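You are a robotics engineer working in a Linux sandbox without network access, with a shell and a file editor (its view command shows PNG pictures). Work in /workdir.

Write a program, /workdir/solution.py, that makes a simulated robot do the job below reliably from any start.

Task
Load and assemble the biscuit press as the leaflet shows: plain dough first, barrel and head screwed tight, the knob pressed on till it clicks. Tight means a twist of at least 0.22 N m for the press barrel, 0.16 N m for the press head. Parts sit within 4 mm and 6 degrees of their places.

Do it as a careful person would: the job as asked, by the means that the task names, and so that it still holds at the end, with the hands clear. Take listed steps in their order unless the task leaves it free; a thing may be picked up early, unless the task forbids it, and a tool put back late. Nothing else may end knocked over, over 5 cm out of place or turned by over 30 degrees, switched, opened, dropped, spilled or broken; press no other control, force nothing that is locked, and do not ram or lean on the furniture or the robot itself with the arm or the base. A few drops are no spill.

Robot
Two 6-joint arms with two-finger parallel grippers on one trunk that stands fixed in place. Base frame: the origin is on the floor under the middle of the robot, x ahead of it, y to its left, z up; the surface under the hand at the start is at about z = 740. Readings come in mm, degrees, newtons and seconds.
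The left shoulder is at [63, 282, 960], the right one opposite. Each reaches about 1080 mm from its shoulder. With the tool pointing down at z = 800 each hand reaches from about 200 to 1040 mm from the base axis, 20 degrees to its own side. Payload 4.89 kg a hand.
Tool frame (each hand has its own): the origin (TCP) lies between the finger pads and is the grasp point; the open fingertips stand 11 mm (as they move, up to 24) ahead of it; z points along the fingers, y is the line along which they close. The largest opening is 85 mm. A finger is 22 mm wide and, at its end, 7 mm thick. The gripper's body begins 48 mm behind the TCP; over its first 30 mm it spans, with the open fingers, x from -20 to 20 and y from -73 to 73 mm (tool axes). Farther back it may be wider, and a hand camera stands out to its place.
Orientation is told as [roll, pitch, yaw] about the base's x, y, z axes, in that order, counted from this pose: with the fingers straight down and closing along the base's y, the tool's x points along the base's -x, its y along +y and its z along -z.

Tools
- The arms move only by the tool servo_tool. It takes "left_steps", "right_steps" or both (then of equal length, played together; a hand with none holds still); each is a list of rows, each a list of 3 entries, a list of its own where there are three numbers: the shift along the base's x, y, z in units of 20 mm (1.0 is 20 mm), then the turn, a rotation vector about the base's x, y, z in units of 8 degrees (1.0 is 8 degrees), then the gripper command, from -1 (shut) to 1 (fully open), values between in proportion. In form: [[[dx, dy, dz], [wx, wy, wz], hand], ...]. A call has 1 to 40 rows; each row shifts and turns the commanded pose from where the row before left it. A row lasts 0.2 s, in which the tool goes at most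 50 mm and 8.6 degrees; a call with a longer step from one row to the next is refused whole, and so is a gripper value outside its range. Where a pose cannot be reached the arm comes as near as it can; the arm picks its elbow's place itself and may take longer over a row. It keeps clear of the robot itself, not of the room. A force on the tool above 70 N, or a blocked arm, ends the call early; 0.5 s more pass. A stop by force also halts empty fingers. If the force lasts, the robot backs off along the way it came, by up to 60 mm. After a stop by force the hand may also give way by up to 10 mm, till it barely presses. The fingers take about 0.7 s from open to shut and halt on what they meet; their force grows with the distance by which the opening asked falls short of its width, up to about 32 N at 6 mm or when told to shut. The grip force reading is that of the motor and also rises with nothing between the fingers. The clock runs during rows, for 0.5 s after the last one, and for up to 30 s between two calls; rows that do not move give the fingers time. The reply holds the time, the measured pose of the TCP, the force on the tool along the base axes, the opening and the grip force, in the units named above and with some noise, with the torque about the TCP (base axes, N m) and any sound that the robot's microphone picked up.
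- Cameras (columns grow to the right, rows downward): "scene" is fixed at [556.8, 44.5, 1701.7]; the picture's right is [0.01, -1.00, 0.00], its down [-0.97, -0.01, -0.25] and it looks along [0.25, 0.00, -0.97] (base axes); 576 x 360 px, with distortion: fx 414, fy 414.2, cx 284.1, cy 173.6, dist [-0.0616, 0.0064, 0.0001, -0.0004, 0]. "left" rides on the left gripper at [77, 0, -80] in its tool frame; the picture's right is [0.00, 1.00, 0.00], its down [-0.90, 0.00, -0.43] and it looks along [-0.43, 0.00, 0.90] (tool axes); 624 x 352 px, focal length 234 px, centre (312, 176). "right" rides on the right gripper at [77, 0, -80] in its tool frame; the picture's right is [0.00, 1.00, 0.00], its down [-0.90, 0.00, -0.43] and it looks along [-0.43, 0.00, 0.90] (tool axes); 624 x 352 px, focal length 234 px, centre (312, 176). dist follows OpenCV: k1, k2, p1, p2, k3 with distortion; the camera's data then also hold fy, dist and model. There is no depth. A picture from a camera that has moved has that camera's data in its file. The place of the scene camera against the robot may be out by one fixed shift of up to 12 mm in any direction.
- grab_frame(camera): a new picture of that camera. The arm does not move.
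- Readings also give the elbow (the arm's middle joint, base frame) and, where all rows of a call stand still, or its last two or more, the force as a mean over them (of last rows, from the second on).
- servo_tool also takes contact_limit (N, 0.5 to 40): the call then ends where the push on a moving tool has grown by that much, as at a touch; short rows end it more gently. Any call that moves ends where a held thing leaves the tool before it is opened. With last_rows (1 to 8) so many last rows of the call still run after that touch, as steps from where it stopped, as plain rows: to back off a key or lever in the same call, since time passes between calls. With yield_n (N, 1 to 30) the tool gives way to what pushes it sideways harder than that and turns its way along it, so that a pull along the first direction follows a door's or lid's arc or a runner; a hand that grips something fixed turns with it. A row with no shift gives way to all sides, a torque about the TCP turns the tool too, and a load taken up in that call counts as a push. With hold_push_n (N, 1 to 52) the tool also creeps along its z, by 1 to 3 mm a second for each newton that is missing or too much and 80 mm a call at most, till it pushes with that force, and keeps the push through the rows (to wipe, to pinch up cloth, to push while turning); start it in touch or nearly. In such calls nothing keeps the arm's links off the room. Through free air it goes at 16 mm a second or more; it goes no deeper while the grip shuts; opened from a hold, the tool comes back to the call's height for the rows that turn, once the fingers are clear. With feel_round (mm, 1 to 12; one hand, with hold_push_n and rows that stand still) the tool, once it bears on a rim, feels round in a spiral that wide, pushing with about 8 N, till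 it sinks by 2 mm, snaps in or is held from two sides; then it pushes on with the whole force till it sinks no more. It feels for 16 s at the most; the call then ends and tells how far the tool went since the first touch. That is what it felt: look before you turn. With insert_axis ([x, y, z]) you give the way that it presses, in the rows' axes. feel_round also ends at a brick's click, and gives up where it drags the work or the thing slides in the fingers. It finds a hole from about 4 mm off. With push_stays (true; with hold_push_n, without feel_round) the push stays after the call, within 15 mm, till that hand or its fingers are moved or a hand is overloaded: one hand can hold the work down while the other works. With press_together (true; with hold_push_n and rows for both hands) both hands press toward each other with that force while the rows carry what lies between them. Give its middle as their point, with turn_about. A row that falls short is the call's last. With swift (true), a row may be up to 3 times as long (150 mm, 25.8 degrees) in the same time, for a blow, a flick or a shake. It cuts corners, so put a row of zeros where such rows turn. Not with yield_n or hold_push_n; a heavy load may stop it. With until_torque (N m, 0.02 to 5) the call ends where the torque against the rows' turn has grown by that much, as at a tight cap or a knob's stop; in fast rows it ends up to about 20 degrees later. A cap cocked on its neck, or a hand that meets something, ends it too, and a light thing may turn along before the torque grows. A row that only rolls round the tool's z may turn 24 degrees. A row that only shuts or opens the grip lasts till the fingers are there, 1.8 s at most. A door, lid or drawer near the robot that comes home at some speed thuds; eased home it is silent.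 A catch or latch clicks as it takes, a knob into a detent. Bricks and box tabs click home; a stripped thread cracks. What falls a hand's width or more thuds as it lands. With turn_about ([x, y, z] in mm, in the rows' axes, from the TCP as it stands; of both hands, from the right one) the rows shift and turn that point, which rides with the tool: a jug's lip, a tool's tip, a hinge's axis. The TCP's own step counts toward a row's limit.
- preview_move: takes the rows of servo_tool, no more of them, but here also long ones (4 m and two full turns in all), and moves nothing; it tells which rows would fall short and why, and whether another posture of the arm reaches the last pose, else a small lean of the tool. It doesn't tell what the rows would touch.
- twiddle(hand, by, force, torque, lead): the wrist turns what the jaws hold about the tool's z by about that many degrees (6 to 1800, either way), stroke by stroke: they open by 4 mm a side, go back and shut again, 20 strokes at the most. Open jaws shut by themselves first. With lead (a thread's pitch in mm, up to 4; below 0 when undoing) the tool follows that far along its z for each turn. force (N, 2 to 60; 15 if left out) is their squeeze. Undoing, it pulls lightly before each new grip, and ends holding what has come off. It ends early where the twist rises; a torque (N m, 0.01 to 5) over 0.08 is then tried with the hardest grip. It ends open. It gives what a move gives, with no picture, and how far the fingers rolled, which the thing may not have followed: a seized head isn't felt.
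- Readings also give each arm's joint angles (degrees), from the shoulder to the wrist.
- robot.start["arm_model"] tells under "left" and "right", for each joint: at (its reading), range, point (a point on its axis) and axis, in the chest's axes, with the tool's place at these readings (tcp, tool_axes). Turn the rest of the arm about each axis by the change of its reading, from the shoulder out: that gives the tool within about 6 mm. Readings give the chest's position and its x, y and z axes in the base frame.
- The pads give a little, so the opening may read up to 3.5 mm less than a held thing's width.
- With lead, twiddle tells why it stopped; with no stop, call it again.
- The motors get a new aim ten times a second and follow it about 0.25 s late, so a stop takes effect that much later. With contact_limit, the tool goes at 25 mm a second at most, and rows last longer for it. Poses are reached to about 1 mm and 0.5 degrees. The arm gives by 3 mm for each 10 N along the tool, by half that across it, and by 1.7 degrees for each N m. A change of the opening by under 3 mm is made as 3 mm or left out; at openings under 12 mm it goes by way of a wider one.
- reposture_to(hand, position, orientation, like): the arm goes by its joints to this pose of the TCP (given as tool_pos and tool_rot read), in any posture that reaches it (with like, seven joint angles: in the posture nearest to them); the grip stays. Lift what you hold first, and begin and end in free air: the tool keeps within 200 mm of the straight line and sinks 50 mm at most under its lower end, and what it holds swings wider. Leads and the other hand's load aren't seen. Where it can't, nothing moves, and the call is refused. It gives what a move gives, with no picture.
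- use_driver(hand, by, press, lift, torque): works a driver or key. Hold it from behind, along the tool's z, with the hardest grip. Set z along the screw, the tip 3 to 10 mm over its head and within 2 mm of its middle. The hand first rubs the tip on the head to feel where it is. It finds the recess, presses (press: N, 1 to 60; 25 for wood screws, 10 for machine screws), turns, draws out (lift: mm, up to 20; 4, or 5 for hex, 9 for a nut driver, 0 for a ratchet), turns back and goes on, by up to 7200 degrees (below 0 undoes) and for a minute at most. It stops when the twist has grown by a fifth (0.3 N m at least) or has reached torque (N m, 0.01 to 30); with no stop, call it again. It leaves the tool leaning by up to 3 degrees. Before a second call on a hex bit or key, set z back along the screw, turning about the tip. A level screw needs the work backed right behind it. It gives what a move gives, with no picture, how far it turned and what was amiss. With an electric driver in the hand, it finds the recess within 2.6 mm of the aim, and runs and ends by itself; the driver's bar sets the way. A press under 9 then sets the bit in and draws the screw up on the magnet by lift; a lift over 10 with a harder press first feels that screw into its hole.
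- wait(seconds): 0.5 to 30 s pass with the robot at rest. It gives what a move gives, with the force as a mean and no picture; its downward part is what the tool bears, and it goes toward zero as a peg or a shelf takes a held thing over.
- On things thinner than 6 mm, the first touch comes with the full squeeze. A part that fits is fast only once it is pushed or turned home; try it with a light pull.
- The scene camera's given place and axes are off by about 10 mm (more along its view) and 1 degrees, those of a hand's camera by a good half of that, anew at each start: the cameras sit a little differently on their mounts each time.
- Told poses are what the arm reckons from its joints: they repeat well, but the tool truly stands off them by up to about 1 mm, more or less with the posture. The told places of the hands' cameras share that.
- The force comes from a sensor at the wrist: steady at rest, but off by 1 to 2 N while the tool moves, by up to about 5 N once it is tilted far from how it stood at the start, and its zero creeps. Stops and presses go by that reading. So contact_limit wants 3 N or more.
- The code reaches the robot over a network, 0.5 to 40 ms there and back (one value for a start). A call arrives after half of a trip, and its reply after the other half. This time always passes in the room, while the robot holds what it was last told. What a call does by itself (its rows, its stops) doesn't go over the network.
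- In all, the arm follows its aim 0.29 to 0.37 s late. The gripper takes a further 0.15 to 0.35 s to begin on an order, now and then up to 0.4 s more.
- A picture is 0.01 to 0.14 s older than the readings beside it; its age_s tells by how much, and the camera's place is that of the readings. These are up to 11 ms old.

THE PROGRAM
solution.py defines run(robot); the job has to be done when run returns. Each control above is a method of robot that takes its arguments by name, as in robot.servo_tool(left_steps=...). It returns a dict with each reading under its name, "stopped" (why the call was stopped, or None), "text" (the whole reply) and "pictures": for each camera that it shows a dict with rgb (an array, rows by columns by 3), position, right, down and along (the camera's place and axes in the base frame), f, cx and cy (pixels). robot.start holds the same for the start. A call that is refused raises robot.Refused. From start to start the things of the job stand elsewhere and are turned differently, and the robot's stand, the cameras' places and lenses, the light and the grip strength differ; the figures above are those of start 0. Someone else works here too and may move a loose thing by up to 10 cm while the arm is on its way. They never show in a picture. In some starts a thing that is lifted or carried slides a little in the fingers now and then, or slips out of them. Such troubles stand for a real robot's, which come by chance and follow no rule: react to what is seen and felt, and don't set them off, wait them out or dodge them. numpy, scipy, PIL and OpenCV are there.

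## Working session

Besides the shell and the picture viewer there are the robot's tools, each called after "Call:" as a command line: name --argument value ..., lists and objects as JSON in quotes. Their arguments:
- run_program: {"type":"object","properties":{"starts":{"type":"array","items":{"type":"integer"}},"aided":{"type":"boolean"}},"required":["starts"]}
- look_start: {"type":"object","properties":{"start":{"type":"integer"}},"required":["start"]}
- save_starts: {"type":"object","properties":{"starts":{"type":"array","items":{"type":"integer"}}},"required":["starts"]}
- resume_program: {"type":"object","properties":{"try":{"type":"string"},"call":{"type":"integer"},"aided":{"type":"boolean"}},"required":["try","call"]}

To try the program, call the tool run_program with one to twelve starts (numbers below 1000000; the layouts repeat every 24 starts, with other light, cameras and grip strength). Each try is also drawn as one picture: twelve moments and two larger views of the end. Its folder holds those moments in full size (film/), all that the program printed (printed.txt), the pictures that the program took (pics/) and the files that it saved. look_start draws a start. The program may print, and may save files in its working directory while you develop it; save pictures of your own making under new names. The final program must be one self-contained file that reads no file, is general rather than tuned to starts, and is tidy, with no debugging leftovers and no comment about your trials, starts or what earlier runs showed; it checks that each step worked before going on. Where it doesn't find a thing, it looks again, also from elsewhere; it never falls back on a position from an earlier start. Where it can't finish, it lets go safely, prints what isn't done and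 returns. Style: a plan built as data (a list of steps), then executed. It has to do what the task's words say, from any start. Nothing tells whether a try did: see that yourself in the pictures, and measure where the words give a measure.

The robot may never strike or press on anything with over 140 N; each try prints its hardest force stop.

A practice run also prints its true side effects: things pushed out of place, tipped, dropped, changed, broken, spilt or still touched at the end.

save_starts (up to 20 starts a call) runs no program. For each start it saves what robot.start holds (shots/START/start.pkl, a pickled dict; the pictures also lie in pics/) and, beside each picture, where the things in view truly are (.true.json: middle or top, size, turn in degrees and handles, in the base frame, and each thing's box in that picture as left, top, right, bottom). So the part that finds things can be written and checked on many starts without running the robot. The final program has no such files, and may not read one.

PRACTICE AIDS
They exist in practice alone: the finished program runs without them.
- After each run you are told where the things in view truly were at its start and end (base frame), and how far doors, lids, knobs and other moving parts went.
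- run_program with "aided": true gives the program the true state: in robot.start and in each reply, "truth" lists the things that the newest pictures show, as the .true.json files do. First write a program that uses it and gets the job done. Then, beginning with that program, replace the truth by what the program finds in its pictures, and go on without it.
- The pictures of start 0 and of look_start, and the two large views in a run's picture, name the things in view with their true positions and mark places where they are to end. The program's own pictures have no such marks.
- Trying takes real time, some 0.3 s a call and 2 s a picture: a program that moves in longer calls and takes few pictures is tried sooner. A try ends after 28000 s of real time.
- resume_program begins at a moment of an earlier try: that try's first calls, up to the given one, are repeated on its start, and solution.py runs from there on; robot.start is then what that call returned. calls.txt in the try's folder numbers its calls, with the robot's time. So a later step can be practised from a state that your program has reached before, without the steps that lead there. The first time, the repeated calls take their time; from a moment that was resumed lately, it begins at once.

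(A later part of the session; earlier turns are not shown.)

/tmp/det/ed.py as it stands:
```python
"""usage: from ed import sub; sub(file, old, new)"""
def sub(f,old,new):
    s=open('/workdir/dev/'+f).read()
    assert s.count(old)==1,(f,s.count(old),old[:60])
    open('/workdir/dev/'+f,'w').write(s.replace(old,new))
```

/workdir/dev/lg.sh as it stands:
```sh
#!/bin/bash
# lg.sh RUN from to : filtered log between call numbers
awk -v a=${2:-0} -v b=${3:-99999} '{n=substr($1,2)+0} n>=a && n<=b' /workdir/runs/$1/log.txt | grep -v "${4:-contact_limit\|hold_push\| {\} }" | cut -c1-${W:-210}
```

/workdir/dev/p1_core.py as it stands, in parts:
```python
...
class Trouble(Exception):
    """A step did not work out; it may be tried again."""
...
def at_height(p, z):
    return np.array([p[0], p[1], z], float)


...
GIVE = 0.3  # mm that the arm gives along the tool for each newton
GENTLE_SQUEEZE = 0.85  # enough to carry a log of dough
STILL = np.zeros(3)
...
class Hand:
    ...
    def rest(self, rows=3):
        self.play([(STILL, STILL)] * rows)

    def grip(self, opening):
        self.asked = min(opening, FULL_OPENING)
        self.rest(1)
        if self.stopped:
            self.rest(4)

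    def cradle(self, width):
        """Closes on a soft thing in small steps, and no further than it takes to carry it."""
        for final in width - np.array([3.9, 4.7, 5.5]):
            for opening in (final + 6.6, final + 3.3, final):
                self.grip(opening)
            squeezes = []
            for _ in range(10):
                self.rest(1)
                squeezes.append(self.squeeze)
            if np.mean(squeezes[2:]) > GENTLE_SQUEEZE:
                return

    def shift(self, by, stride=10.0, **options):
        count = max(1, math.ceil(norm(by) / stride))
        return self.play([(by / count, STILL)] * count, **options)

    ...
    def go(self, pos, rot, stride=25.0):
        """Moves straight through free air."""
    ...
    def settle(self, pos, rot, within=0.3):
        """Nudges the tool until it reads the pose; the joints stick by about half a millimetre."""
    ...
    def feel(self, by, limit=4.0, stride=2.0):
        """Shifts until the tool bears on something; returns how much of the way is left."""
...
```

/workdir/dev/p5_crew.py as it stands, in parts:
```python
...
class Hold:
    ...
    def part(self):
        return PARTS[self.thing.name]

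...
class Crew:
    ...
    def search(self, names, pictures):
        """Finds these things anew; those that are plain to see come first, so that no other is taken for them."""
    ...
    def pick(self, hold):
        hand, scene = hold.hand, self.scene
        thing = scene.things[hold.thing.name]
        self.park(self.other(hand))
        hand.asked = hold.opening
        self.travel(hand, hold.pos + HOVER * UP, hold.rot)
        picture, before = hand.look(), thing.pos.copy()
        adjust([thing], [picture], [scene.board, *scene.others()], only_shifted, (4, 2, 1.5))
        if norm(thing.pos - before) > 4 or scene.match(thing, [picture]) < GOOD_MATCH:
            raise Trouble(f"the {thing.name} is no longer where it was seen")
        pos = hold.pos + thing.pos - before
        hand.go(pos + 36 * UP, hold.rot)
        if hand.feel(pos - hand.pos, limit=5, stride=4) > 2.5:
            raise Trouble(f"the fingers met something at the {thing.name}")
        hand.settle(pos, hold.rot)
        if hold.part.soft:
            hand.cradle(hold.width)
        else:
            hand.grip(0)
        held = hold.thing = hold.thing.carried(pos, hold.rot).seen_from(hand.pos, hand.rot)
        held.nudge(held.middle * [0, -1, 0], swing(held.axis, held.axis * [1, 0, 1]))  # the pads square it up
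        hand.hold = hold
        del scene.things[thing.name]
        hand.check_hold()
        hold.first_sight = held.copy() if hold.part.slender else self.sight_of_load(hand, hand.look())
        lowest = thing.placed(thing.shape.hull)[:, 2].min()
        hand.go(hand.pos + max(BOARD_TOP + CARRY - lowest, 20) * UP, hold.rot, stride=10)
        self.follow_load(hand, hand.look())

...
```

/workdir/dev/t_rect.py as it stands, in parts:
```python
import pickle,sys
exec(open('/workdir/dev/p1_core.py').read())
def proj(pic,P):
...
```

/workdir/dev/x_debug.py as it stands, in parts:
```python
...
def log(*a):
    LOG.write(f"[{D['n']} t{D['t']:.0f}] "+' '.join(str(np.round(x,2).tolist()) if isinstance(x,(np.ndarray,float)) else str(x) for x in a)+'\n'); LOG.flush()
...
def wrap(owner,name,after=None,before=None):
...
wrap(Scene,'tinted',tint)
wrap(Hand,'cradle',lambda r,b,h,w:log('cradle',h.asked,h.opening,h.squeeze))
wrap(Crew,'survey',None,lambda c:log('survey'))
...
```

```bash
cd /workdir && python3 - <<'E'
import sys; sys.path.insert(0,'dev')
from ed import sub
s=open('dev/p1_core.py').read()
a=s.index('    def cradle(self, width):'); b=s.index('    def shift(self, by')
s=s[:a]+'''    def preset(self, opening):
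        """Sets the empty jaws at most a millimetre under an opening; they stop a little differently each time."""
        for _ in range(10):
            self.grip(opening + 7)
            self.grip(opening)
            self.rest()
            if opening - 0.95 < self.opening <= opening:
                return

    def slip_over(self, goal, width):
        """Takes a soft thing by sliding the jaws down over it, set narrower than it is; closing them on it could dent it."""
        over, rot = self.pos, self.rot
        for snug in SNUGNESS:
            self.preset(width - snug)
            self.settle(at_height(goal, over[2]), rot)
            if self.feel(goal - self.pos, limit=3, stride=1) < 2.5:
                return
            self.grip(width + 8)
            self.go(over, rot)
        raise Trouble("the fingers do not slide over the dough")

'''+s[b:]
s=s.replace('GENTLE_SQUEEZE = 0.85  # enough to carry a log of dough','SNUGNESS = (4.6, 4.6, 4.0, 3.5)  # how much narrower than a log of dough the jaws are set, try by try')
open('dev/p1_core.py','w').write(s)
sub('dev/p5_crew.py','''        if hand.feel(pos - hand.pos, limit=5, stride=4) > 2.5:
            raise Trouble(f"the fingers met something at the {thing.name}")
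        hand.settle(pos, hold.rot)
        if hold.part.soft:
            hand.cradle(hold.width)
        else:
            hand.grip(0)
''','''        if hold.part.soft:
            hand.slip_over(pos, hold.width)
        elif hand.feel(pos - hand.pos, limit=5, stride=4) > 2.5:
            raise Trouble(f"the fingers met something at the {thing.name}")
        else:
            hand.settle(pos, hold.rot)
            hand.grip(0)
''')
sub('dev/x_debug.py',"wrap(Hand,'cradle',lambda r,b,h,w:log('cradle',h.asked,h.opening,h.squeeze))","wrap(Hand,'slip_over',lambda r,b,h,*a:log('cradle',h.asked,h.opening,h.squeeze))\nwrap(Hand,'preset',lambda r,b,h,*a:log('preset',h.asked,h.opening))")
E
dev/lg.sh 057_start16 | sed -n '/end load the plain/,$p' | head -24; echo; dev/lg.sh 057_start20 | head -60
```

```text
[361 t540] == end load the plain dough True cpu 1s
[369 t553] search cocoa [52] 2 [885.0, -299.0, 759.0] err [-0.4, 0.0, 0.4] tilt 90.5/93 m=0.76 0.5s
[369 t553] pick cocoa right [884.76, -312.31, 771.03] yaw -89 slant 45 lean 45.0 open 56.6 cost 48.68
[390 t580] cradle 36.7 36.5 1.5
[392 t581]   load cocoa pic 55 seen-exp [-0.08, -0.0, 0.64] [-0.0, 1.23, 0.0] true-exp [-0.19, 0.02, 0.42] 93 col 0.91 sq 1.2
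[395 t584]   load cocoa pic 56 seen-exp [-1.5, 0.0, 2.77] [-0.01, 9.24, 0.01] true-exp [-0.83, 0.01, 1.7] 103 col 0.85 sq 0.9
[395 t584] picked w 36.5 in hand [13.65, 0.0, 29.92] [-0.8, -0.0, -0.6]
[395 t584] !! TROUBLE <run_path>.Trouble: there is no free place for the cocoa
[398 t589] survey
[444 t680]   press pic 67 l [777.4, -5.01] shift [0.08, 0.18] err [0.4, -0.0, 0.5] tilt 0.0/0
[447 t682]   press pic 68 l [777.22, -4.92] shift [-0.17, 0.09] err [0.2, 0.1, 0.5] tilt 0.0/0
[447 t682] tint pic 68 (-10, 40) False [0.29, 0.22, 0.12] 0.19 57
[447 t682] !! TROUBLE <run_path>.Trouble: the cocoa is not in the press
[450 t686] survey
[498 t778]   press pic 79 r [776.92, -5.27] shift [-0.23, -0.15] err [-0.1, -0.3, 0.5] tilt 0.0/0
[502 t780]   press pic 80 r [776.92, -5.39] shift [-0.0, -0.12] err [-0.1, -0.4, 0.5] tilt 0.0/0
[502 t780] tint pic 80 (-10, 40) False [0.29, 0.21, 0.1] 0.22 56
[502 t780] !! TROUBLE <run_path>.Trouble: the cocoa is not in the press
[505 t784] survey
[552 t873]   press pic 91 l [777.07, -5.24] shift [-0.18, -0.13] err [0.1, -0.2, 0.5] tilt 0.0/0
[555 t875]   press pic 92 l [777.23, -4.91] shift [0.16, 0.33] err [0.2, 0.1, 0.5] tilt 0.0/0
[555 t875] tint pic 92 (-10, 40) False [0.29, 0.22, 0.12] 0.19 57
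[555 t875] !! TROUBLE <run_path>.Trouble: the cocoa is not in the press
[558 t879] survey

[0 t0] survey
[43 t57] search knob [0] 10 [861.0, -314.0, 756.0] err [-0.8, -3.5, -1.6] tilt 57.7/90 m=0.75 1.7s
[43 t57] search rod [0] 10 MISSING 10.9s
[53 t103] search foot [10] 2 [817.0, -41.0, 765.0] err [-0.4, 0.3, 0.5] tilt 0.0/0 m=0.95 0.5s
[53 t103] pick foot right [816.6, -40.69, 788.41] yaw 0 slant 0 lean 0.0 open 80.4 cost 1.41
[65 t117]   truth moved press barrel [851.0, 67.0, 776.0] [857.0, 89.0, 776.0] 90
[65 t117]   load foot pic 13 seen-exp [0.43, 0.12, -0.02] [-0.07, 0.24, 0.0] true-exp [-0.2, -0.64, 0.5] 0 col 0.84 sq 32.3
[68 t120]   load foot pic 14 seen-exp [0.38, 0.11, 0.03] [-0.04, 0.24, 0.0] true-exp [-0.28, -0.0, -0.31] 0 col 0.87 sq 32.8
[68 t120] picked w 63.6 in hand [0.02, 0.0, 36.3] [-0.0, -0.0, -1.0]
[72 t123]   load foot pic 15 seen-exp [0.44, 0.1, -0.05] [-0.05, 0.36, 0.0] true-exp [-0.24, -0.65, -0.2] 1 col 0.84 sq 32.5
[80 t133] set down foot [752.21, -37.36, 752.1] 0.1
[84 t139]   truth moved biscuit press foot [751.0, -37.0, 805.0] [752.0, -37.0, 765.0] 0
[87 t144] search foot [16] 2 [752.0, -37.0, 766.0] err [-0.5, -0.4, 0.5] tilt 0.0/0 m=1.00 0.5s
[153 t212] == end stand the foot within reach True cpu 45s [-4.93, 4.87, 13.09, -0.64, 0.16, -0.05] [-2.33, 6.42, 7.41, -0.56, 0.04, -0.28]
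[162 t228] search disc [34] 2 [887.0, 207.0, 793.0] err [0.3, 0.3, 0.0] tilt 0.0/0 m=1.06 0.3s
[162 t228] pick disc left [887.28, 207.26, 808.74] yaw 30 slant 0 lean 0.0 open 65.2 cost 1.7
[173 t242]   load disc pic 37 seen-exp [0.01, -0.06, 0.34] [0.1, -0.16, 0.0] true-exp [0.65, -0.46, 0.0] 1 col 0.72 sq 32.7
[176 t244]   load disc pic 38 seen-exp [-0.04, -0.01, 0.34] [0.11, -0.02, 0.0] true-exp [0.25, -0.56, -0.3] 1 col 0.76 sq 33.0
[176 t244] picked w 48.1 in hand [0.09, 0.0, 17.6] [0.0, -0.0, -1.0]
[181 t250]   load disc pic 39 seen-exp [-0.07, 0.03, 0.53] [0.12, -0.46, 0.0] true-exp [0.77, -0.31, -0.6] 1 col 0.73 sq 33.0
[181 t250]   press pic 39 l [751.62, -37.04] shift [-0.16, 0.25] err [-0.4, -0.0, 0.5] tilt 0.0/0
[202 t277] touch disc 0.17
[202 t277] == end lay the disc in the foot True cpu 2s
[207 t283]   truth moved star disc [751.0, -37.0, 810.0] [751.0, -37.0, 769.0] 0
[210 t289] search barrel [40] 2 [856.0, 89.0, 776.0] err [-0.6, -0.1, 0.1] tilt 89.8/90 m=0.89 0.9s
[210 t289] pick barrel left [840.9, 92.96, 789.31] yaw -15 slant 0 lean 90.0 open 56.8 cost 135.32
[228 t309]   load barrel pic 43 seen-exp [0.65, -0.05, -0.27] [-0.0, -0.29, 0.22] true-exp [-0.07, -0.62, 0.07] 90 col 0.97 sq 32.6
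[231 t312]   load barrel pic 44 seen-exp [0.18, 0.06, -0.17] [-0.0, -0.72, 0.46] true-exp [-0.17, -0.45, -0.62] 90 col 0.98 sq 32.6
[231 t312] picked w 48.3 in hand [34.16, 0.0, 13.3] [-1.0, -0.0, -0.0]
[236 t320]   load barrel pic 45 seen-exp [-0.16, -0.18, 0.06] [0.0, -0.84, -0.04] true-exp [0.22, -0.36, -0.31] 90 col 0.94 sq 32.6
[244 t330] set down barrel [803.84, 142.98, 775.94] 89.88
[248 t340]   truth moved press barrel [760.0, 167.0, 816.0] [761.0, 169.0, 777.0] 90
[251 t345] search barrel [46] 2 [762.0, 168.0, 777.0] err [0.7, -0.5, -0.3] tilt 89.7/90 m=0.95 0.8s
[251 t345] pick barrel left [725.89, 188.77, 782.06] yaw -30 slant 45 lean -45.0 open 64.8 cost 47.66
[269 t364]   load barrel pic 49 seen-exp [-0.06, 0.01, 0.77] [0.16, -0.29, 0.16] true-exp [0.81, -0.14, 0.13] 90 col 0.97 sq 32.7
[272 t367]   load barrel pic 50 seen-exp [-0.36, 0.02, 1.09] [0.2, -0.1, 0.2] true-exp [0.49, -0.52, -0.5] 90 col 0.8 sq 32.5
[272 t367] picked w 48.3 in hand [-60.84, -0.0, 67.34] [0.71, 0.0, -0.71]
[276 t373]   load barrel pic 51 seen-exp [-0.01, 0.09, 0.72] [0.18, -0.12, 0.18] true-exp [1.06, -0.07, -0.04] 179 col 0.88 sq 32.8
[284 t384] set down barrel [760.15, 167.14, 751.96] 0.14
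[288 t389]   truth moved press barrel [759.0, 168.0, 843.0] [760.0, 167.0, 802.0] 180
[291 t394] search barrel [52] 2 [760.0, 167.0, 802.0] err [-0.3, 0.4, -0.0] tilt 0.0/180 m=0.85 0.9s
[291 t394] pick barrel left [759.74, 167.42, 845.29] yaw 0 slant 0 lean 0.0 open 64.8 cost 1.31
[301 t406]   load barrel pic 55 seen-exp [-0.83, 0.07, 1.26] [0.09, 0.79, 0.0] true-exp [-0.65, -0.39, -0.02] 180 col 0.79 sq 32.7
[304 t409]   load barrel pic 56 seen-exp [-0.98, 0.03, 1.32] [0.11, 0.71, 0.0] true-exp [-0.45, -0.34, 0.08] 180 col 0.83 sq 31.8
[304 t409] picked w 48.3 in hand [-0.08, 0.0, 92.92] [0.0, -0.0, -1.0]
[309 t414]   load barrel pic 57 seen-exp [5.63, -0.06, -5.93] [-0.08, 0.3, -0.0] true-exp [-1.52, -0.61, 18.18] 174 col 0.83 sq 32.4
[309 t414]   press pic 57 l [751.83, -37.31] shift [0.21, -0.27] err [-0.2, -0.3, 0.5] tilt 0.0/0
[319 t423] !! TROUBLE <run_path>.Trouble: the barrel sits askew in the fingers
[323 t428] survey
[327 t434] !! TROUBLE <run_path>.Trouble: the barrel is not between the fingers
[331 t439] survey
[337 t443]   truth moved press barrel [753.0, -38.0, 841.0] [752.0, -37.0, 820.0] 180
[373 t494] search knob [58] 10 [862.0, -314.0, 756.0] err [-0.3, -3.4, -1.6] tilt 57.8/90 m=0.80 1.5s
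[373 t494] search barrel [58] 10 [753.0, -38.0, 820.0] err [0.6, -0.6, 0.3] tilt 0.0/180 m=1.15 0.3s
[380 t518] search barrel [68] 2 [752.0, -38.0, 820.0] err [0.3, -0.6, 0.2] tilt 0.0/180 m=1.02 0.3s
[380 t518] pick barrel right [752.29, -37.57, 863.53] yaw 0 slant 0 lean 0.0 open 64.8 cost 1.32
[398 t537]   load barrel pic 71 seen-exp [-0.97, -0.04, 1.23] [0.14, 0.67, 0.0] true-exp [-0.14, 0.23, 0.23] 180 col 0.85 sq 32.6
[401 t539]   load barrel pic 72 seen-exp [-0.95, -0.03, 1.22] [0.17, 0.7, 0.0] true-exp [-0.92, -0.44, 0.03] 180 col 0.9 sq 32.1
[401 t539] picked w 48.3 in hand [-0.2, -0.0, 92.98] [0.0, 0.0, -1.0]
[405 t542]   load barrel pic 73 seen-exp [-0.56, 0.01, 0.97] [0.13, 0.9, 0.0] true-exp [-0.16, -0.56, -0.28] 180 col 0.93 sq 32.2Traceback (most recent call last):
  File "<stdin>", line 29, in <module>
  File "/workdir/dev/ed.py", line 3, in sub
    s=open('/workdir/dev/'+f).read()
      ~~~~^^^^^^^^^^^^^^^^^^^
FileNotFoundError: [Errno 2] No such file or directory: '/workdir/dev/dev/p5_crew.py'
```

```bash
cd /workdir && python3 - <<'E'
import sys; sys.path.insert(0,'dev')
from ed import sub
sub('p5_crew.py','''        if hand.feel(pos - hand.pos, limit=5, stride=4) > 2.5:
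            raise Trouble(f"the fingers met something at the {thing.name}")
        hand.settle(pos, hold.rot)
        if hold.part.soft:
            hand.cradle(hold.width)
        else:
            hand.grip(0)
''','''        if hold.part.soft:
            hand.slip_over(pos, hold.width)
        elif hand.feel(pos - hand.pos, limit=5, stride=4) > 2.5:
            raise Trouble(f"the fingers met something at the {thing.name}")
        else:
            hand.settle(pos, hold.rot)
            hand.grip(0)
''')
sub('x_debug.py',"wrap(Hand,'cradle',lambda r,b,h,w:log('cradle',h.asked,h.opening,h.squeeze))","wrap(Hand,'slip_over',lambda r,b,h,*a:log('cradle',h.asked,h.opening,h.squeeze))\nwrap(Hand,'preset',lambda r,b,h,*a:log('preset',h.asked,h.opening))")
E
grep -c slip_over dev/p1_core.py; python3 dev/raw.py 057_start20 55 56 57 73; W=250 dev/lg.sh 057_start20 304 320 XXX; grep -h "  load " runs/05[67]_*/log.txt runs/047_*/log.txt | python3 -c "
import sys,re,json
for l in sys.stdin:
    m=re.search(r'load (\w+) pic (\d+) seen-exp (\[.*?\]) (\[.*?\]) true-exp (\[.*?\]) (\S+)',l)
    if not m: continue
    t=json.loads(m[5]); n=sum(x*x for x in t)**.5
    if 2.5<n<35: print(m[1],m[2],'seen',m[3],m[4],'true',m[5],m[6])
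"
```

```text
1
[304 t409]   load barrel pic 56 seen-exp [-0.98, 0.03, 1.32] [0.11, 0.71, 0.0] true-exp [-0.45, -0.34, 0.08] 180 col 0.83 sq 31.8
[304 t409] picked w 48.3 in hand [-0.08, 0.0, 92.92] [0.0, -0.0, -1.0]
[309 t414]   load barrel pic 57 seen-exp [5.63, -0.06, -5.93] [-0.08, 0.3, -0.0] true-exp [-1.52, -0.61, 18.18] 174 col 0.83 sq 32.4
[309 t414]   press pic 57 l [751.83, -37.31] shift [0.21, -0.27] err [-0.2, -0.3, 0.5] tilt 0.0/0
[319 t423] !! TROUBLE <run_path>.Trouble: the barrel sits askew in the fingers
cocoa 3 seen [-0.21, -0.01, -0.79] [0.01, -0.05, -0.0] true [-10.28, 0.41, -9.27] 93
cocoa 4 seen [-0.04, -0.0, -0.24] [0.0, -0.0, -0.0] true [-10.56, -0.22, -9.3] 93
barrel 45 seen [-1.39, -0.26, 4.0] [-0.19, 0.52, 0.0] true [-1.23, 0.34, 3.29] 0
barrel 57 seen [5.63, -0.06, -5.93] [-0.08, 0.3, -0.0] true [-1.52, -0.61, 18.18] 174
barrel 104 seen [0.81, 0.02, 5.28] [0.01, 4.89, 0.0] true [-0.0, 0.46, 23.97] 180
barrel 105 seen [-1.37, 0.07, -1.05] [-0.02, 0.74, -0.0] true [-1.37, -0.25, 19.65] 177
piston 68 seen [-0.7, 0.05, 3.59] [0.02, -0.91, -0.0] true [0.35, 0.75, 3.01] 0
cocoa 163 seen [-3.08, -0.05, 4.82] [-0.01, -1.61, -0.01] true [-1.07, -0.45, 2.7] 93
barrel 17 seen [-2.12, 0.15, 1.15] [-0.14, 0.61, 0.14] true [-0.71, -0.32, 3.03] 180
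barrel 76 seen [-1.68, 0.12, 3.24] [0.16, -0.34, 0.16] true [-1.13, 0.12, 2.61] 1
knob 92 seen [0.59, -0.07, -1.63] [0.0, 0.09, 0.01] true [2.27, 0.47, -1.83] 90
knob 93 seen [0.74, -0.31, -1.55] [0.0, 0.58, 0.0] true [2.66, 0.71, -1.82] 90
knob 94 seen [-0.47, -0.16, 1.13] [0.0, 0.09, 0.0] true [2.41, 0.69, -1.4] 159
```

View /workdir/v.png

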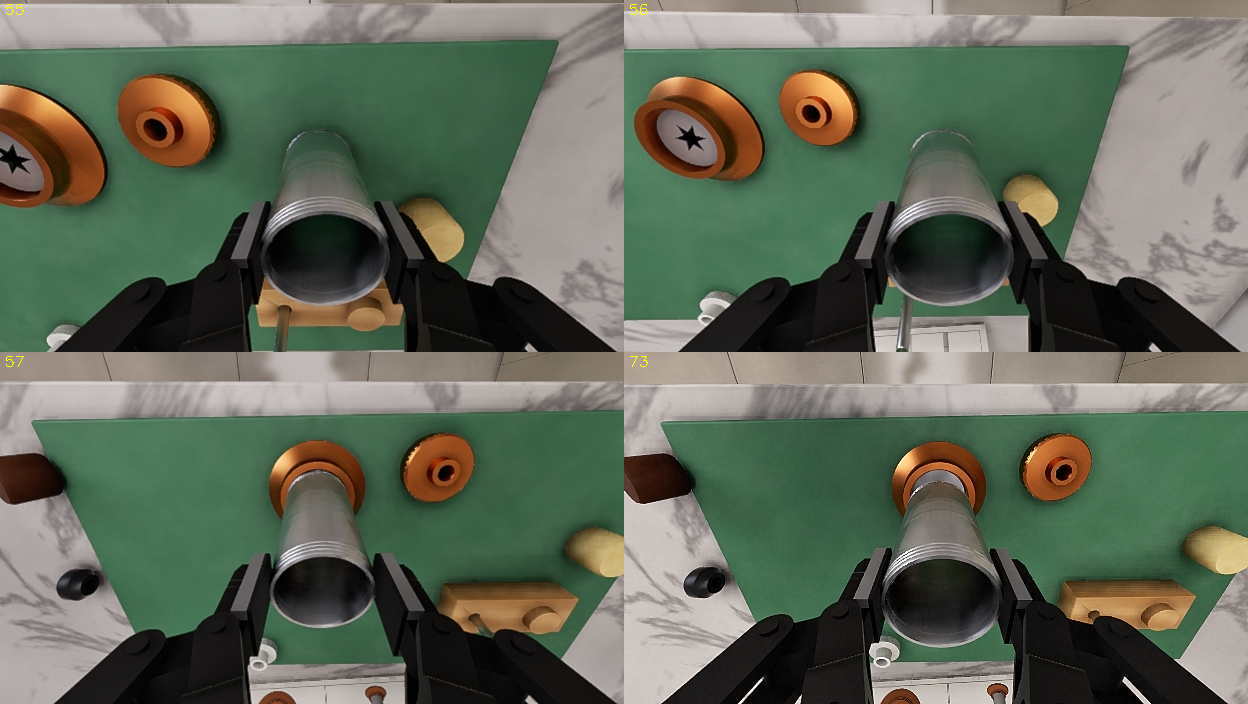

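```bash
cd /workdir && dev/lg.sh 057_start20 405 99999 | grep -v "survey\|search knob" | head -24; echo; dev/lg.sh 057_start104 | sed -n '/end lay the disc/,$p' | grep -v "survey\|search knob" | cut -c1-170 | head -42
```

```text
[405 t542]   load barrel pic 73 seen-exp [-0.56, 0.01, 0.97] [0.13, 0.9, 0.0] true-exp [-0.16, -0.56, -0.28] 180 col 0.93 sq 32.2
[405 t542]   press pic 73 r [752.1, -37.09] shift [-0.2, 0.28] err [0.1, -0.1, 0.5] tilt 0.0/0
[417 t562] !! TROUBLE <run_path>.Trouble: the barrel is not between the fingers
[427 t572]   truth moved press barrel [752.0, -38.0, 859.0] [766.0, -175.0, 802.0] 180
[464 t623] search barrel [74] 10 [766.0, -175.0, 802.0] err [0.0, 0.3, -0.0] tilt 0.0/180 m=0.95 1.1s
[475 t653] search barrel [84] 2 [766.0, -175.0, 802.0] err [-0.4, 0.3, -0.0] tilt 0.0/180 m=0.88 0.8s
[475 t653] pick barrel right [765.62, -174.72, 845.3] yaw 0 slant 0 lean 0.0 open 64.8 cost 1.3
[485 t665]   load barrel pic 87 seen-exp [-0.54, -0.15, 1.49] [0.18, 0.7, 0.0] true-exp [-0.27, -0.2, -0.01] 180 col 0.79 sq 32.6
[488 t667]   load barrel pic 88 seen-exp [-0.52, -0.13, 1.46] [0.13, 0.7, 0.0] true-exp [-0.08, -0.23, 0.39] 180 col 0.86 sq 32.8
[488 t667] picked w 48.1 in hand [-0.28, -0.0, 93.81] [0.0, 0.0, -1.0]
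[493 t672]   load barrel pic 89 seen-exp [-0.45, 0.07, 1.45] [0.03, 0.76, 0.0] true-exp [0.22, 0.28, 0.29] 180 col 0.98 sq 33.2
[493 t672]   press pic 89 r [752.03, -37.07] shift [-0.25, 0.31] err [0.0, -0.1, 0.5] tilt 0.0/0
[524 t744] !! TROUBLE <run_path>.Trouble: the barrel has not run down its thread
[531 t757] !! TROUBLE <run_path>.Trouble: the barrel is not between the fingers
[541 t766]   truth moved press barrel [752.0, -37.0, 859.0] [753.0, -36.0, 820.0] 180
[577 t816] search barrel [90] 10 [753.0, -36.0, 820.0] err [0.1, -0.2, 0.3] tilt 0.0/180 m=1.17 0.3s
[586 t842] search barrel [100] 2 [753.0, -36.0, 820.0] err [-0.3, -0.0, 0.2] tilt 0.0/180 m=1.05 0.3s
[586 t842] pick barrel right [752.75, -36.04, 863.48] yaw 0 slant 0 lean 0.0 open 64.8 cost 1.3
[603 t861]   load barrel pic 103 seen-exp [-0.55, -0.04, 1.41] [0.17, 0.82, 0.0] true-exp [-0.32, 0.17, 0.17] 180 col 0.87 sq 32.5
[606 t863]   load barrel pic 104 seen-exp [0.81, 0.02, 5.28] [0.01, 4.89, 0.0] true-exp [-0.0, 0.46, 23.97] 180 col 0.84 sq 32.5
[606 t863] picked w 48.1 in hand [4.78, 0.21, 96.98] [-0.07, -0.0, -1.0]
[610 t866]   load barrel pic 105 seen-exp [-1.37, 0.07, -1.05] [-0.02, 0.74, -0.0] true-exp [-1.37, -0.25, 19.65] 177 col 0.84 sq 33.2
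[610 t866]   press pic 105 r [752.99, -36.53] shift [-0.14, 0.12] err [-0.0, -0.5, 0.5] tilt 0.0/0
[620 t875] !! TROUBLE <run_path>.Trouble: the barrel sits askew in the fingers

[251 t353] == end lay the disc in the foot True cpu 2s
[256 t360]   truth moved star disc [770.0, 5.0, 810.0] [769.0, 4.0, 769.0] 0
[259 t366] search barrel [48] 2 [817.0, 152.0, 776.0] err [-0.2, -1.6, -0.7] tilt 89.9/90 m=0.85 0.9s
[259 t366] pick barrel left [804.27, 150.9, 789.15] yaw 7 slant 15 lean 75.0 open 64.8 cost 83.1
[277 t386]   load barrel pic 51 seen-exp [0.4, -0.2, -0.41] [-0.01, -0.33, 0.03] true-exp [-0.4, 0.98, 0.22] 90 col 0.96 sq 23.4
[280 t389]   load barrel pic 52 seen-exp [0.39, -0.1, -0.46] [-0.03, -0.27, 0.13] true-exp [-0.51, 1.32, -0.34] 90 col 0.98 sq 23.9
[280 t389] picked w 48.3 in hand [32.37, -0.0, 21.44] [-0.97, 0.0, -0.25]
[284 t396]   load barrel pic 53 seen-exp [0.26, 0.01, -0.35] [-0.02, -0.15, 0.08] true-exp [-0.54, -1.02, -0.19] 90 col 0.98 sq 23.4
[290 t404] set down barrel [853.66, 108.7, 776.48] 90.12
[294 t413]   truth moved press barrel [811.0, 135.0, 816.0] [811.0, 136.0, 777.0] 90
[297 t418] search barrel [54] 2 [811.0, 135.0, 777.0] err [0.1, -0.8, -0.4] tilt 90.1/90 m=0.90 0.5s
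[297 t418] pick barrel left [775.59, 156.04, 781.71] yaw -30 slant 45 lean -45.0 open 64.8 cost 47.97
[315 t439]   load barrel pic 57 seen-exp [-0.74, 0.05, 0.94] [-0.03, 0.11, -0.03] true-exp [0.53, 0.69, 0.24] 90 col 0.97 sq 23.9
[318 t441]   load barrel pic 58 seen-exp [-0.91, 0.05, 1.1] [-0.05, 0.19, -0.05] true-exp [0.44, 0.93, 0.45] 90 col 0.6 sq 23.4
[318 t441] picked w 48.6 in hand [-60.69, -0.0, 67.93] [0.71, 0.0, -0.71]
[322 t448]   load barrel pic 59 seen-exp [-0.59, 0.06, 1.04] [-0.06, 0.17, -0.07] true-exp [1.44, 0.24, 1.35] 0 col 0.72 sq 23.4
[330 t458] set down barrel [810.44, 133.2, 752.18] 0.22
[334 t463]   truth moved press barrel [811.0, 136.0, 842.0] [811.0, 135.0, 802.0] 0
[337 t468] search barrel [60] 2 [811.0, 133.0, 802.0] err [-0.1, -1.6, 0.0] tilt 0.0/0 m=0.68 2.9s
[337 t468] pick barrel left [810.89, 133.45, 845.31] yaw 0 slant 0 lean 0.0 open 64.8 cost 1.33
[347 t483]   load barrel pic 63 seen-exp [-0.65, -0.08, 1.51] [-0.08, 0.69, 0.0] true-exp [0.01, 1.6, -0.03] 0 col 0.75 sq 23.7
[350 t485]   load barrel pic 64 seen-exp [-0.38, 0.02, 1.39] [-0.09, 0.86, 0.0] true-exp [-0.1, 1.46, -0.01] 1 col 0.84 sq 23.7
[350 t485] picked w 48.6 in hand [-0.08, 0.0, 93.81] [-0.0, -0.0, -1.0]
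[355 t490]   load barrel pic 65 seen-exp [-2.57, -0.06, 2.62] [-0.16, -0.29, 0.0] true-exp [0.16, 0.99, 0.18] 1 col 0.95 sq 24.1
[355 t490]   press pic 65 l [769.33, 3.01] shift [0.27, 0.1] err [-0.7, -1.0, 0.5] tilt 0.0/0
[364 t498] !! TROUBLE <run_path>.Trouble: the barrel sits askew in the fingers
[371 t509] !! TROUBLE <run_path>.Trouble: the barrel is not between the fingers
[381 t518]   truth moved press barrel [769.0, 4.0, 859.0] [832.0, -11.0, 792.0] 111
[419 t571] search barrel [66] 10 MISSING 5.0s
[419 t571] search rod [66] 10 MISSING 7.1s
[419 t571] search barrel [66] 10 MISSING 5.3s
[439 t624] search barrel [66] 15 MISSING 7.6s
[464 t663] search barrel [66] 21 MISSING 9.5s
[464 t663] !! TROUBLE <run_path>.Trouble: the barrel is not in sight
[511 t735] search barrel [87] 10 MISSING 5.3s
[511 t735] search rod [87] 10 MISSING 8.0s
[511 t735] search barrel [87] 10 MISSING 5.4s
[529 t784] search barrel [87] 15 MISSING 10.6s
[554 t825] search barrel [87] 21 MISSING 9.4s
[554 t825] !! TROUBLE <run_path>.Trouble: the barrel is not in sight
[601 t898] search barrel [108] 10 MISSING 5.7s
[601 t898] search barrel [108] 10 MISSING 6.8s
```

```bash
cd /workdir && sed -n '/^def adjust/,$p' dev/p3_vision.py; grep -n -A14 "    def match\|    def fit\|    def colour_share" dev/p4_finding.py | cut -d- -f2- | cut -c1-170; cat dev/t_off.py | head -20 | cut -c1-200
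```

```text
def adjust(things, pictures, others, rule, reaches=(5, 3, 2, 1.5), hands=()):
    """Fits the things' poses, and the given hands' cameras, to the edges in the pictures.

    rule(thing) gives what else is known of a pose: rows and right-hand sides, in standard deviations.
    """
    slots = {id(item): slice(6 * k, 6 * k + 6) for k, item in enumerate([*things, *hands])}
    size = 6 * len(slots)

    def spread(rows, item):
        wide = np.zeros((len(rows), size))
        wide[:, slots[id(item)]] = rows
        return wide

    lenses = {hand: hand.lens_fix for hand in hands}
    for reach in reaches:
        rows, offsets, weights = [np.zeros((0, size))], [[]], [[]]
        for picture in pictures:
            for thing in things:
                edges = picture.edges(thing, others, reach)
                if edges is None:
                    continue
                rows.append(spread(edges.jacobian(thing.middle), thing))
                if picture.hand in hands:
                    frame = np.kron(np.eye(2), picture.told_axes.T)
                    rows[-1] -= spread(edges.jacobian(picture.eye) @ frame, picture.hand)
                offsets.append(edges.offset)
                weights.append(edges.strength * np.minimum(edges.length, 5) / 2)
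        rows, offsets, weights = np.vstack(rows), np.concatenate(offsets), np.concatenate(weights)
        known = [(spread(a, thing), b) for thing in things for a, b in [rule(thing)]]
        known += [(spread(hand.lens_trust, hand), hand.lens_trust @ (lenses[hand] - hand.lens_fix)) for hand in hands]
        a, b = np.vstack([a for a, _ in known]), np.concatenate([b for _, b in known])
        step = np.zeros(size)
        for scale in np.geomspace(reach, max(0.35, reach / 5), 5):
            weighted = rows.T * weights / (1 + ((offsets - rows @ step) / scale) ** 2) ** 2
            doubt = np.linalg.inv(weighted @ rows + a.T @ a + 0.01 * np.eye(size))
            step = doubt @ (weighted @ offsets + a.T @ b)
        for thing in things:
            thing.nudge(*step[slots[id(thing)]].reshape(2, 3))
        for hand in hands:
            hand.lens_fix = hand.lens_fix + step[slots[id(hand)]]
    for hand in hands:  # neighbouring edge points err alike, so trust the result less than it claims
        hand.lens_trust = np.linalg.cholesky(np.linalg.inv(doubt[slots[id(hand)], slots[id(hand)]])).T / 3


def standing_at(z):
    """The rule for a thing that stands upright at a known height."""
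    return lambda thing: (np.eye(6)[2:5] * 30, 30 * np.r_[z - thing.pos[2], swing(thing.axis, UP)[:2]])


def only_shifted(thing):
    """The rule for a thing that can only have moved sideways."""
    return np.eye(6)[2:] * 30, np.zeros(4)
172:    def colour_share(self, thing, picture):
        """How much of what the picture should show of a thing has its colour."""
        odds = picture.sample(self.odds(picture, thing.shape.colour), picture.project(thing.placed(thing.shape.skin)))
        return np.count_nonzero(odds > 0) / (np.count_nonzero(odds) + 1)

    def gone(self, thing, pictures):
        """Whether the pictures clearly show something else where the thing should be."""
        odds = self.odds_on(thing, [picture for picture in pictures if norm(picture.eye - thing.middle) < 300])
        return np.count_nonzero(odds) > 70 and np.count_nonzero(odds > 0) < 0.12 * np.count_nonzero(odds)

    def outline(self, thing, pictures):
        """The share of a thing's edges that are where they are due."""
        found = [edges for picture in pictures for edges in [picture.edges(thing, [self.board, *self.others()], 2)] if edges]
        return sum(edges.support for edges in found) / (sum(edges.length.sum() for edges in found) + 20)

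187:    def match(self, thing, pictures):
        """How well the pictures bear out a pose, by edges and by colour: about 1 at best."""
        odds = self.odds_on(thing, pictures)
        shown = np.count_nonzero(odds)
        return self.outline(thing, pictures) * (1 + 0.35 * odds.sum() / (shown + 20)) * min(1, 3 * shown / (len(odds) + 1))

193:    def fit(self, thing, pictures, reaches=(5, 3, 2, 1.5)):
        adjust([thing], pictures, [self.board, *self.others()], self.resting, reaches)
        if thing.axis @ self.tops.get(thing.name, STILL) < 0:
            thing.flip()
        return self.match(thing, pictures)

    def ground(self, cell):
        """A grid over the part of the table where things may be."""
        x, y = np.meshgrid(*[np.arange(-half, half, cell) for half in WORK_AREA])
        return self.board.placed(np.stack([x, y, 0 * x], -1))

    def spots(self, name):
        """A grid of the places where a thing can stand wholly on the board."""
        spots = self.ground(12.0).reshape(-1, 3) + (BOARD_TOP - TABLE_TOP) * UP
        return spots[self.floor(spots, margin=-SHAPES[name].radius - 10) == BOARD_TOP]
"""re-runs searches of a run offline: t_off.py RUN name k0 n"""
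from pics import *
def again(run,name,k0,n):
    P=pickle.load(open(glob.glob(f'/workdir/runs/{run}*/pics.pkl')[0],'rb')); last=P[min(k0+n,len(P)-1)]
    pics=[revive(dict(e,fix=[x for x in P[:k0+n+12] if x['side']==e['side']][-1]['fix'],white={}))[0] for e in P[k0:k0+n]]; sc=revive(last)[1]; sc.things.pop(name,None)
    t0=time.time(); sc.search(name,pics,0); t=sc.things.get(name); o=P[k0+n-1]['truth'].get(NAMES[name])
    print(run,name,k0,n,t and (t.middle.round().tolist(),round(t.tilt),round(azimuth(t.axis)),round(sc.match(t,pics),2)),'true',o and (o['centre'],o['tilt']),f'{time.time()-t0:.1f}s')
if __name__=='__main__':
    a=sys.argv[1:]
    for i in range(0,len(a),4): again(a[i],a[i+1],int(a[i+2]),int(a[i+3]))
```

```bash
cd /workdir && W=200 dev/lg.sh 057_start20 406 427 XXX; W=200 dev/lg.sh 057_start20 494 531 XXX; cat dev/pics.py | cut -c1-260; python3 dev/pics.py 057_start104 63:barrel 64:barrel 65:barrel 66
```

```text
[413 t552]     r 10 [0.0, 0.0, -9.92] {'contact_limit': 4} [752.6, -37.5, 866.4] F [0.1, 0.2, -0.3] T 0.02 w 48.3 32.9  []
[417 t562]     r 4 [-0.43, -81.32, 0.06] {} [765.5, -180.9, 914.8] F [0.2, -0.3, 0.4] T 0.02 w 37.6 0.9 in row 4 (right hand): the held thing left the tool; the commanded  []
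[417 t562] !! TROUBLE <run_path>.Trouble: the barrel is not between the fingers
[421 t566] survey
[427 t572]   truth moved press barrel [752.0, -38.0, 859.0] [766.0, -175.0, 802.0] 180
[505 t686]     r 10 [0.0, 0.0, -9.29] {'contact_limit': 4} [752.0, -37.1, 868.9] F [-0.6, 0.0, 2.3] T 0.02 w 48.1 32.6  []
[506 t688]     r 4 [0.0, 0.0, 0.0] {'hold_push_n': 12.0} [751.8, -37.1, 868.8] F [-2.7, -1.1, 10.4] T 0.02 w 48.1 32.7  []
[507 t699]     r 32 [0.0, 0.0, 0.0] {'hold_push_n': 12.0, 'until_torque': 0.15} [753.2, -36.7, 868.6] F [-1.0, -0.6, 10.8] T 0.11 w 48.1 32.9  []
[512 t709]     r 4 [0.0, 0.0, 0.0] {'hold_push_n': 12.0} [752.6, -37.5, 865.8] F [-2.5, -0.8, 12.1] T 0.01 w 48.7 33.4  []
[513 t714]     r 32 [0.0, 0.0, 0.0] {'hold_push_n': 12.0, 'until_torque': 0.15} [752.7, -37.1, 864.4] F [-1.2, -0.3, 1.0] T 0.01 w 48.1 31.2 in row 14 (right hand): the torque grew by the amount asked
[524 t744] !! TROUBLE <run_path>.Trouble: the barrel has not run down its thread
[527 t748] survey
[531 t757] !! TROUBLE <run_path>.Trouble: the barrel is not between the fingers
"""pics.py RUN k[:name] ... -> v.png with the believed edges drawn (name: crop around that thing)"""
from lib import *
import pickle
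def load_run(run):
    return pickle.load(open(glob.glob(f'/workdir/runs/{run}*/pics.pkl')[0],'rb'))
def revive(e):
    h=types.SimpleNamespace(side=e['side'],pos=e['pos'],opening=e['opening'],lens_axes=e['lens_axes'],lens_fix=e['fix'])
    p=Picture(dict(rgb=cv2.imdecode(e['rgb'],1),f=e['f'],cx=e['cx'],cy=e['cy'],right=e['axes'][0],down=e['axes'][1],along=e['axes'][2]),h)
    sc=Scene(Thing('board',*e['board'])); sc.white=e['white']; sc.things={k:Thing(k,*v) for k,v in e['things'].items()}
    held=e['hold'] and Thing(*e['hold']).carried(p.tool_pos,p.tool_rot)
    return p,sc,held
if __name__=='__main__':
    ims=[]; args=sys.argv[1:]
    for a in args:
        if '_' in a: P=load_run(a); continue
        k,*n=a.split(':'); p,sc,held=revive(P[int(k)]); T=sc.others()+([held] if held else [])
        if n:
            t=[t for t in T if t.name==n[0]][0]; im=crop(p,draw(p,T,T,2),t,int(n[1]) if len(n)>1 else 78,2); im=cv2.resize(im,(312,312))
        else: im=cv2.resize(draw(p,T,T,2),(624,352),interpolation=cv2.INTER_AREA)
        im=np.ascontiguousarray(im); cv2.putText(im,k,(4,14),0,0.5,(255,255,0)); ims.append(im)
    sheet(ims,4 if n else 2)Traceback (most recent call last):
  File "/workdir/dev/pics.py", line 21, in <module>
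    sheet(ims,4 if n else 2)
    ~~~~~^^^^^^^^^^^^^^^^^^^
  File "/workdir/dev/data.py", line 10, in sheet
    cv2.imwrite(path,np.vstack([np.hstack(ims[i:i+cols]) for i in range(0,len(ims),cols)])[:,:,::-1])
                                ~~~~~~~~~^^^^^^^^^^^^^^^
    return _nx.concatenate(arrs, 1, dtype=dtype, casting=casting)
           ~~~~~~~~~~~~~~~^^^^^^^^^^^^^^^^^^^^^^^^^^^^^^^^^^^^^^^
ValueError: all the input array dimensions except for the concatenation axis must match exactly, but along dimension 0, the array at index 0 has size 312 and the array at index 1 has size 352
```

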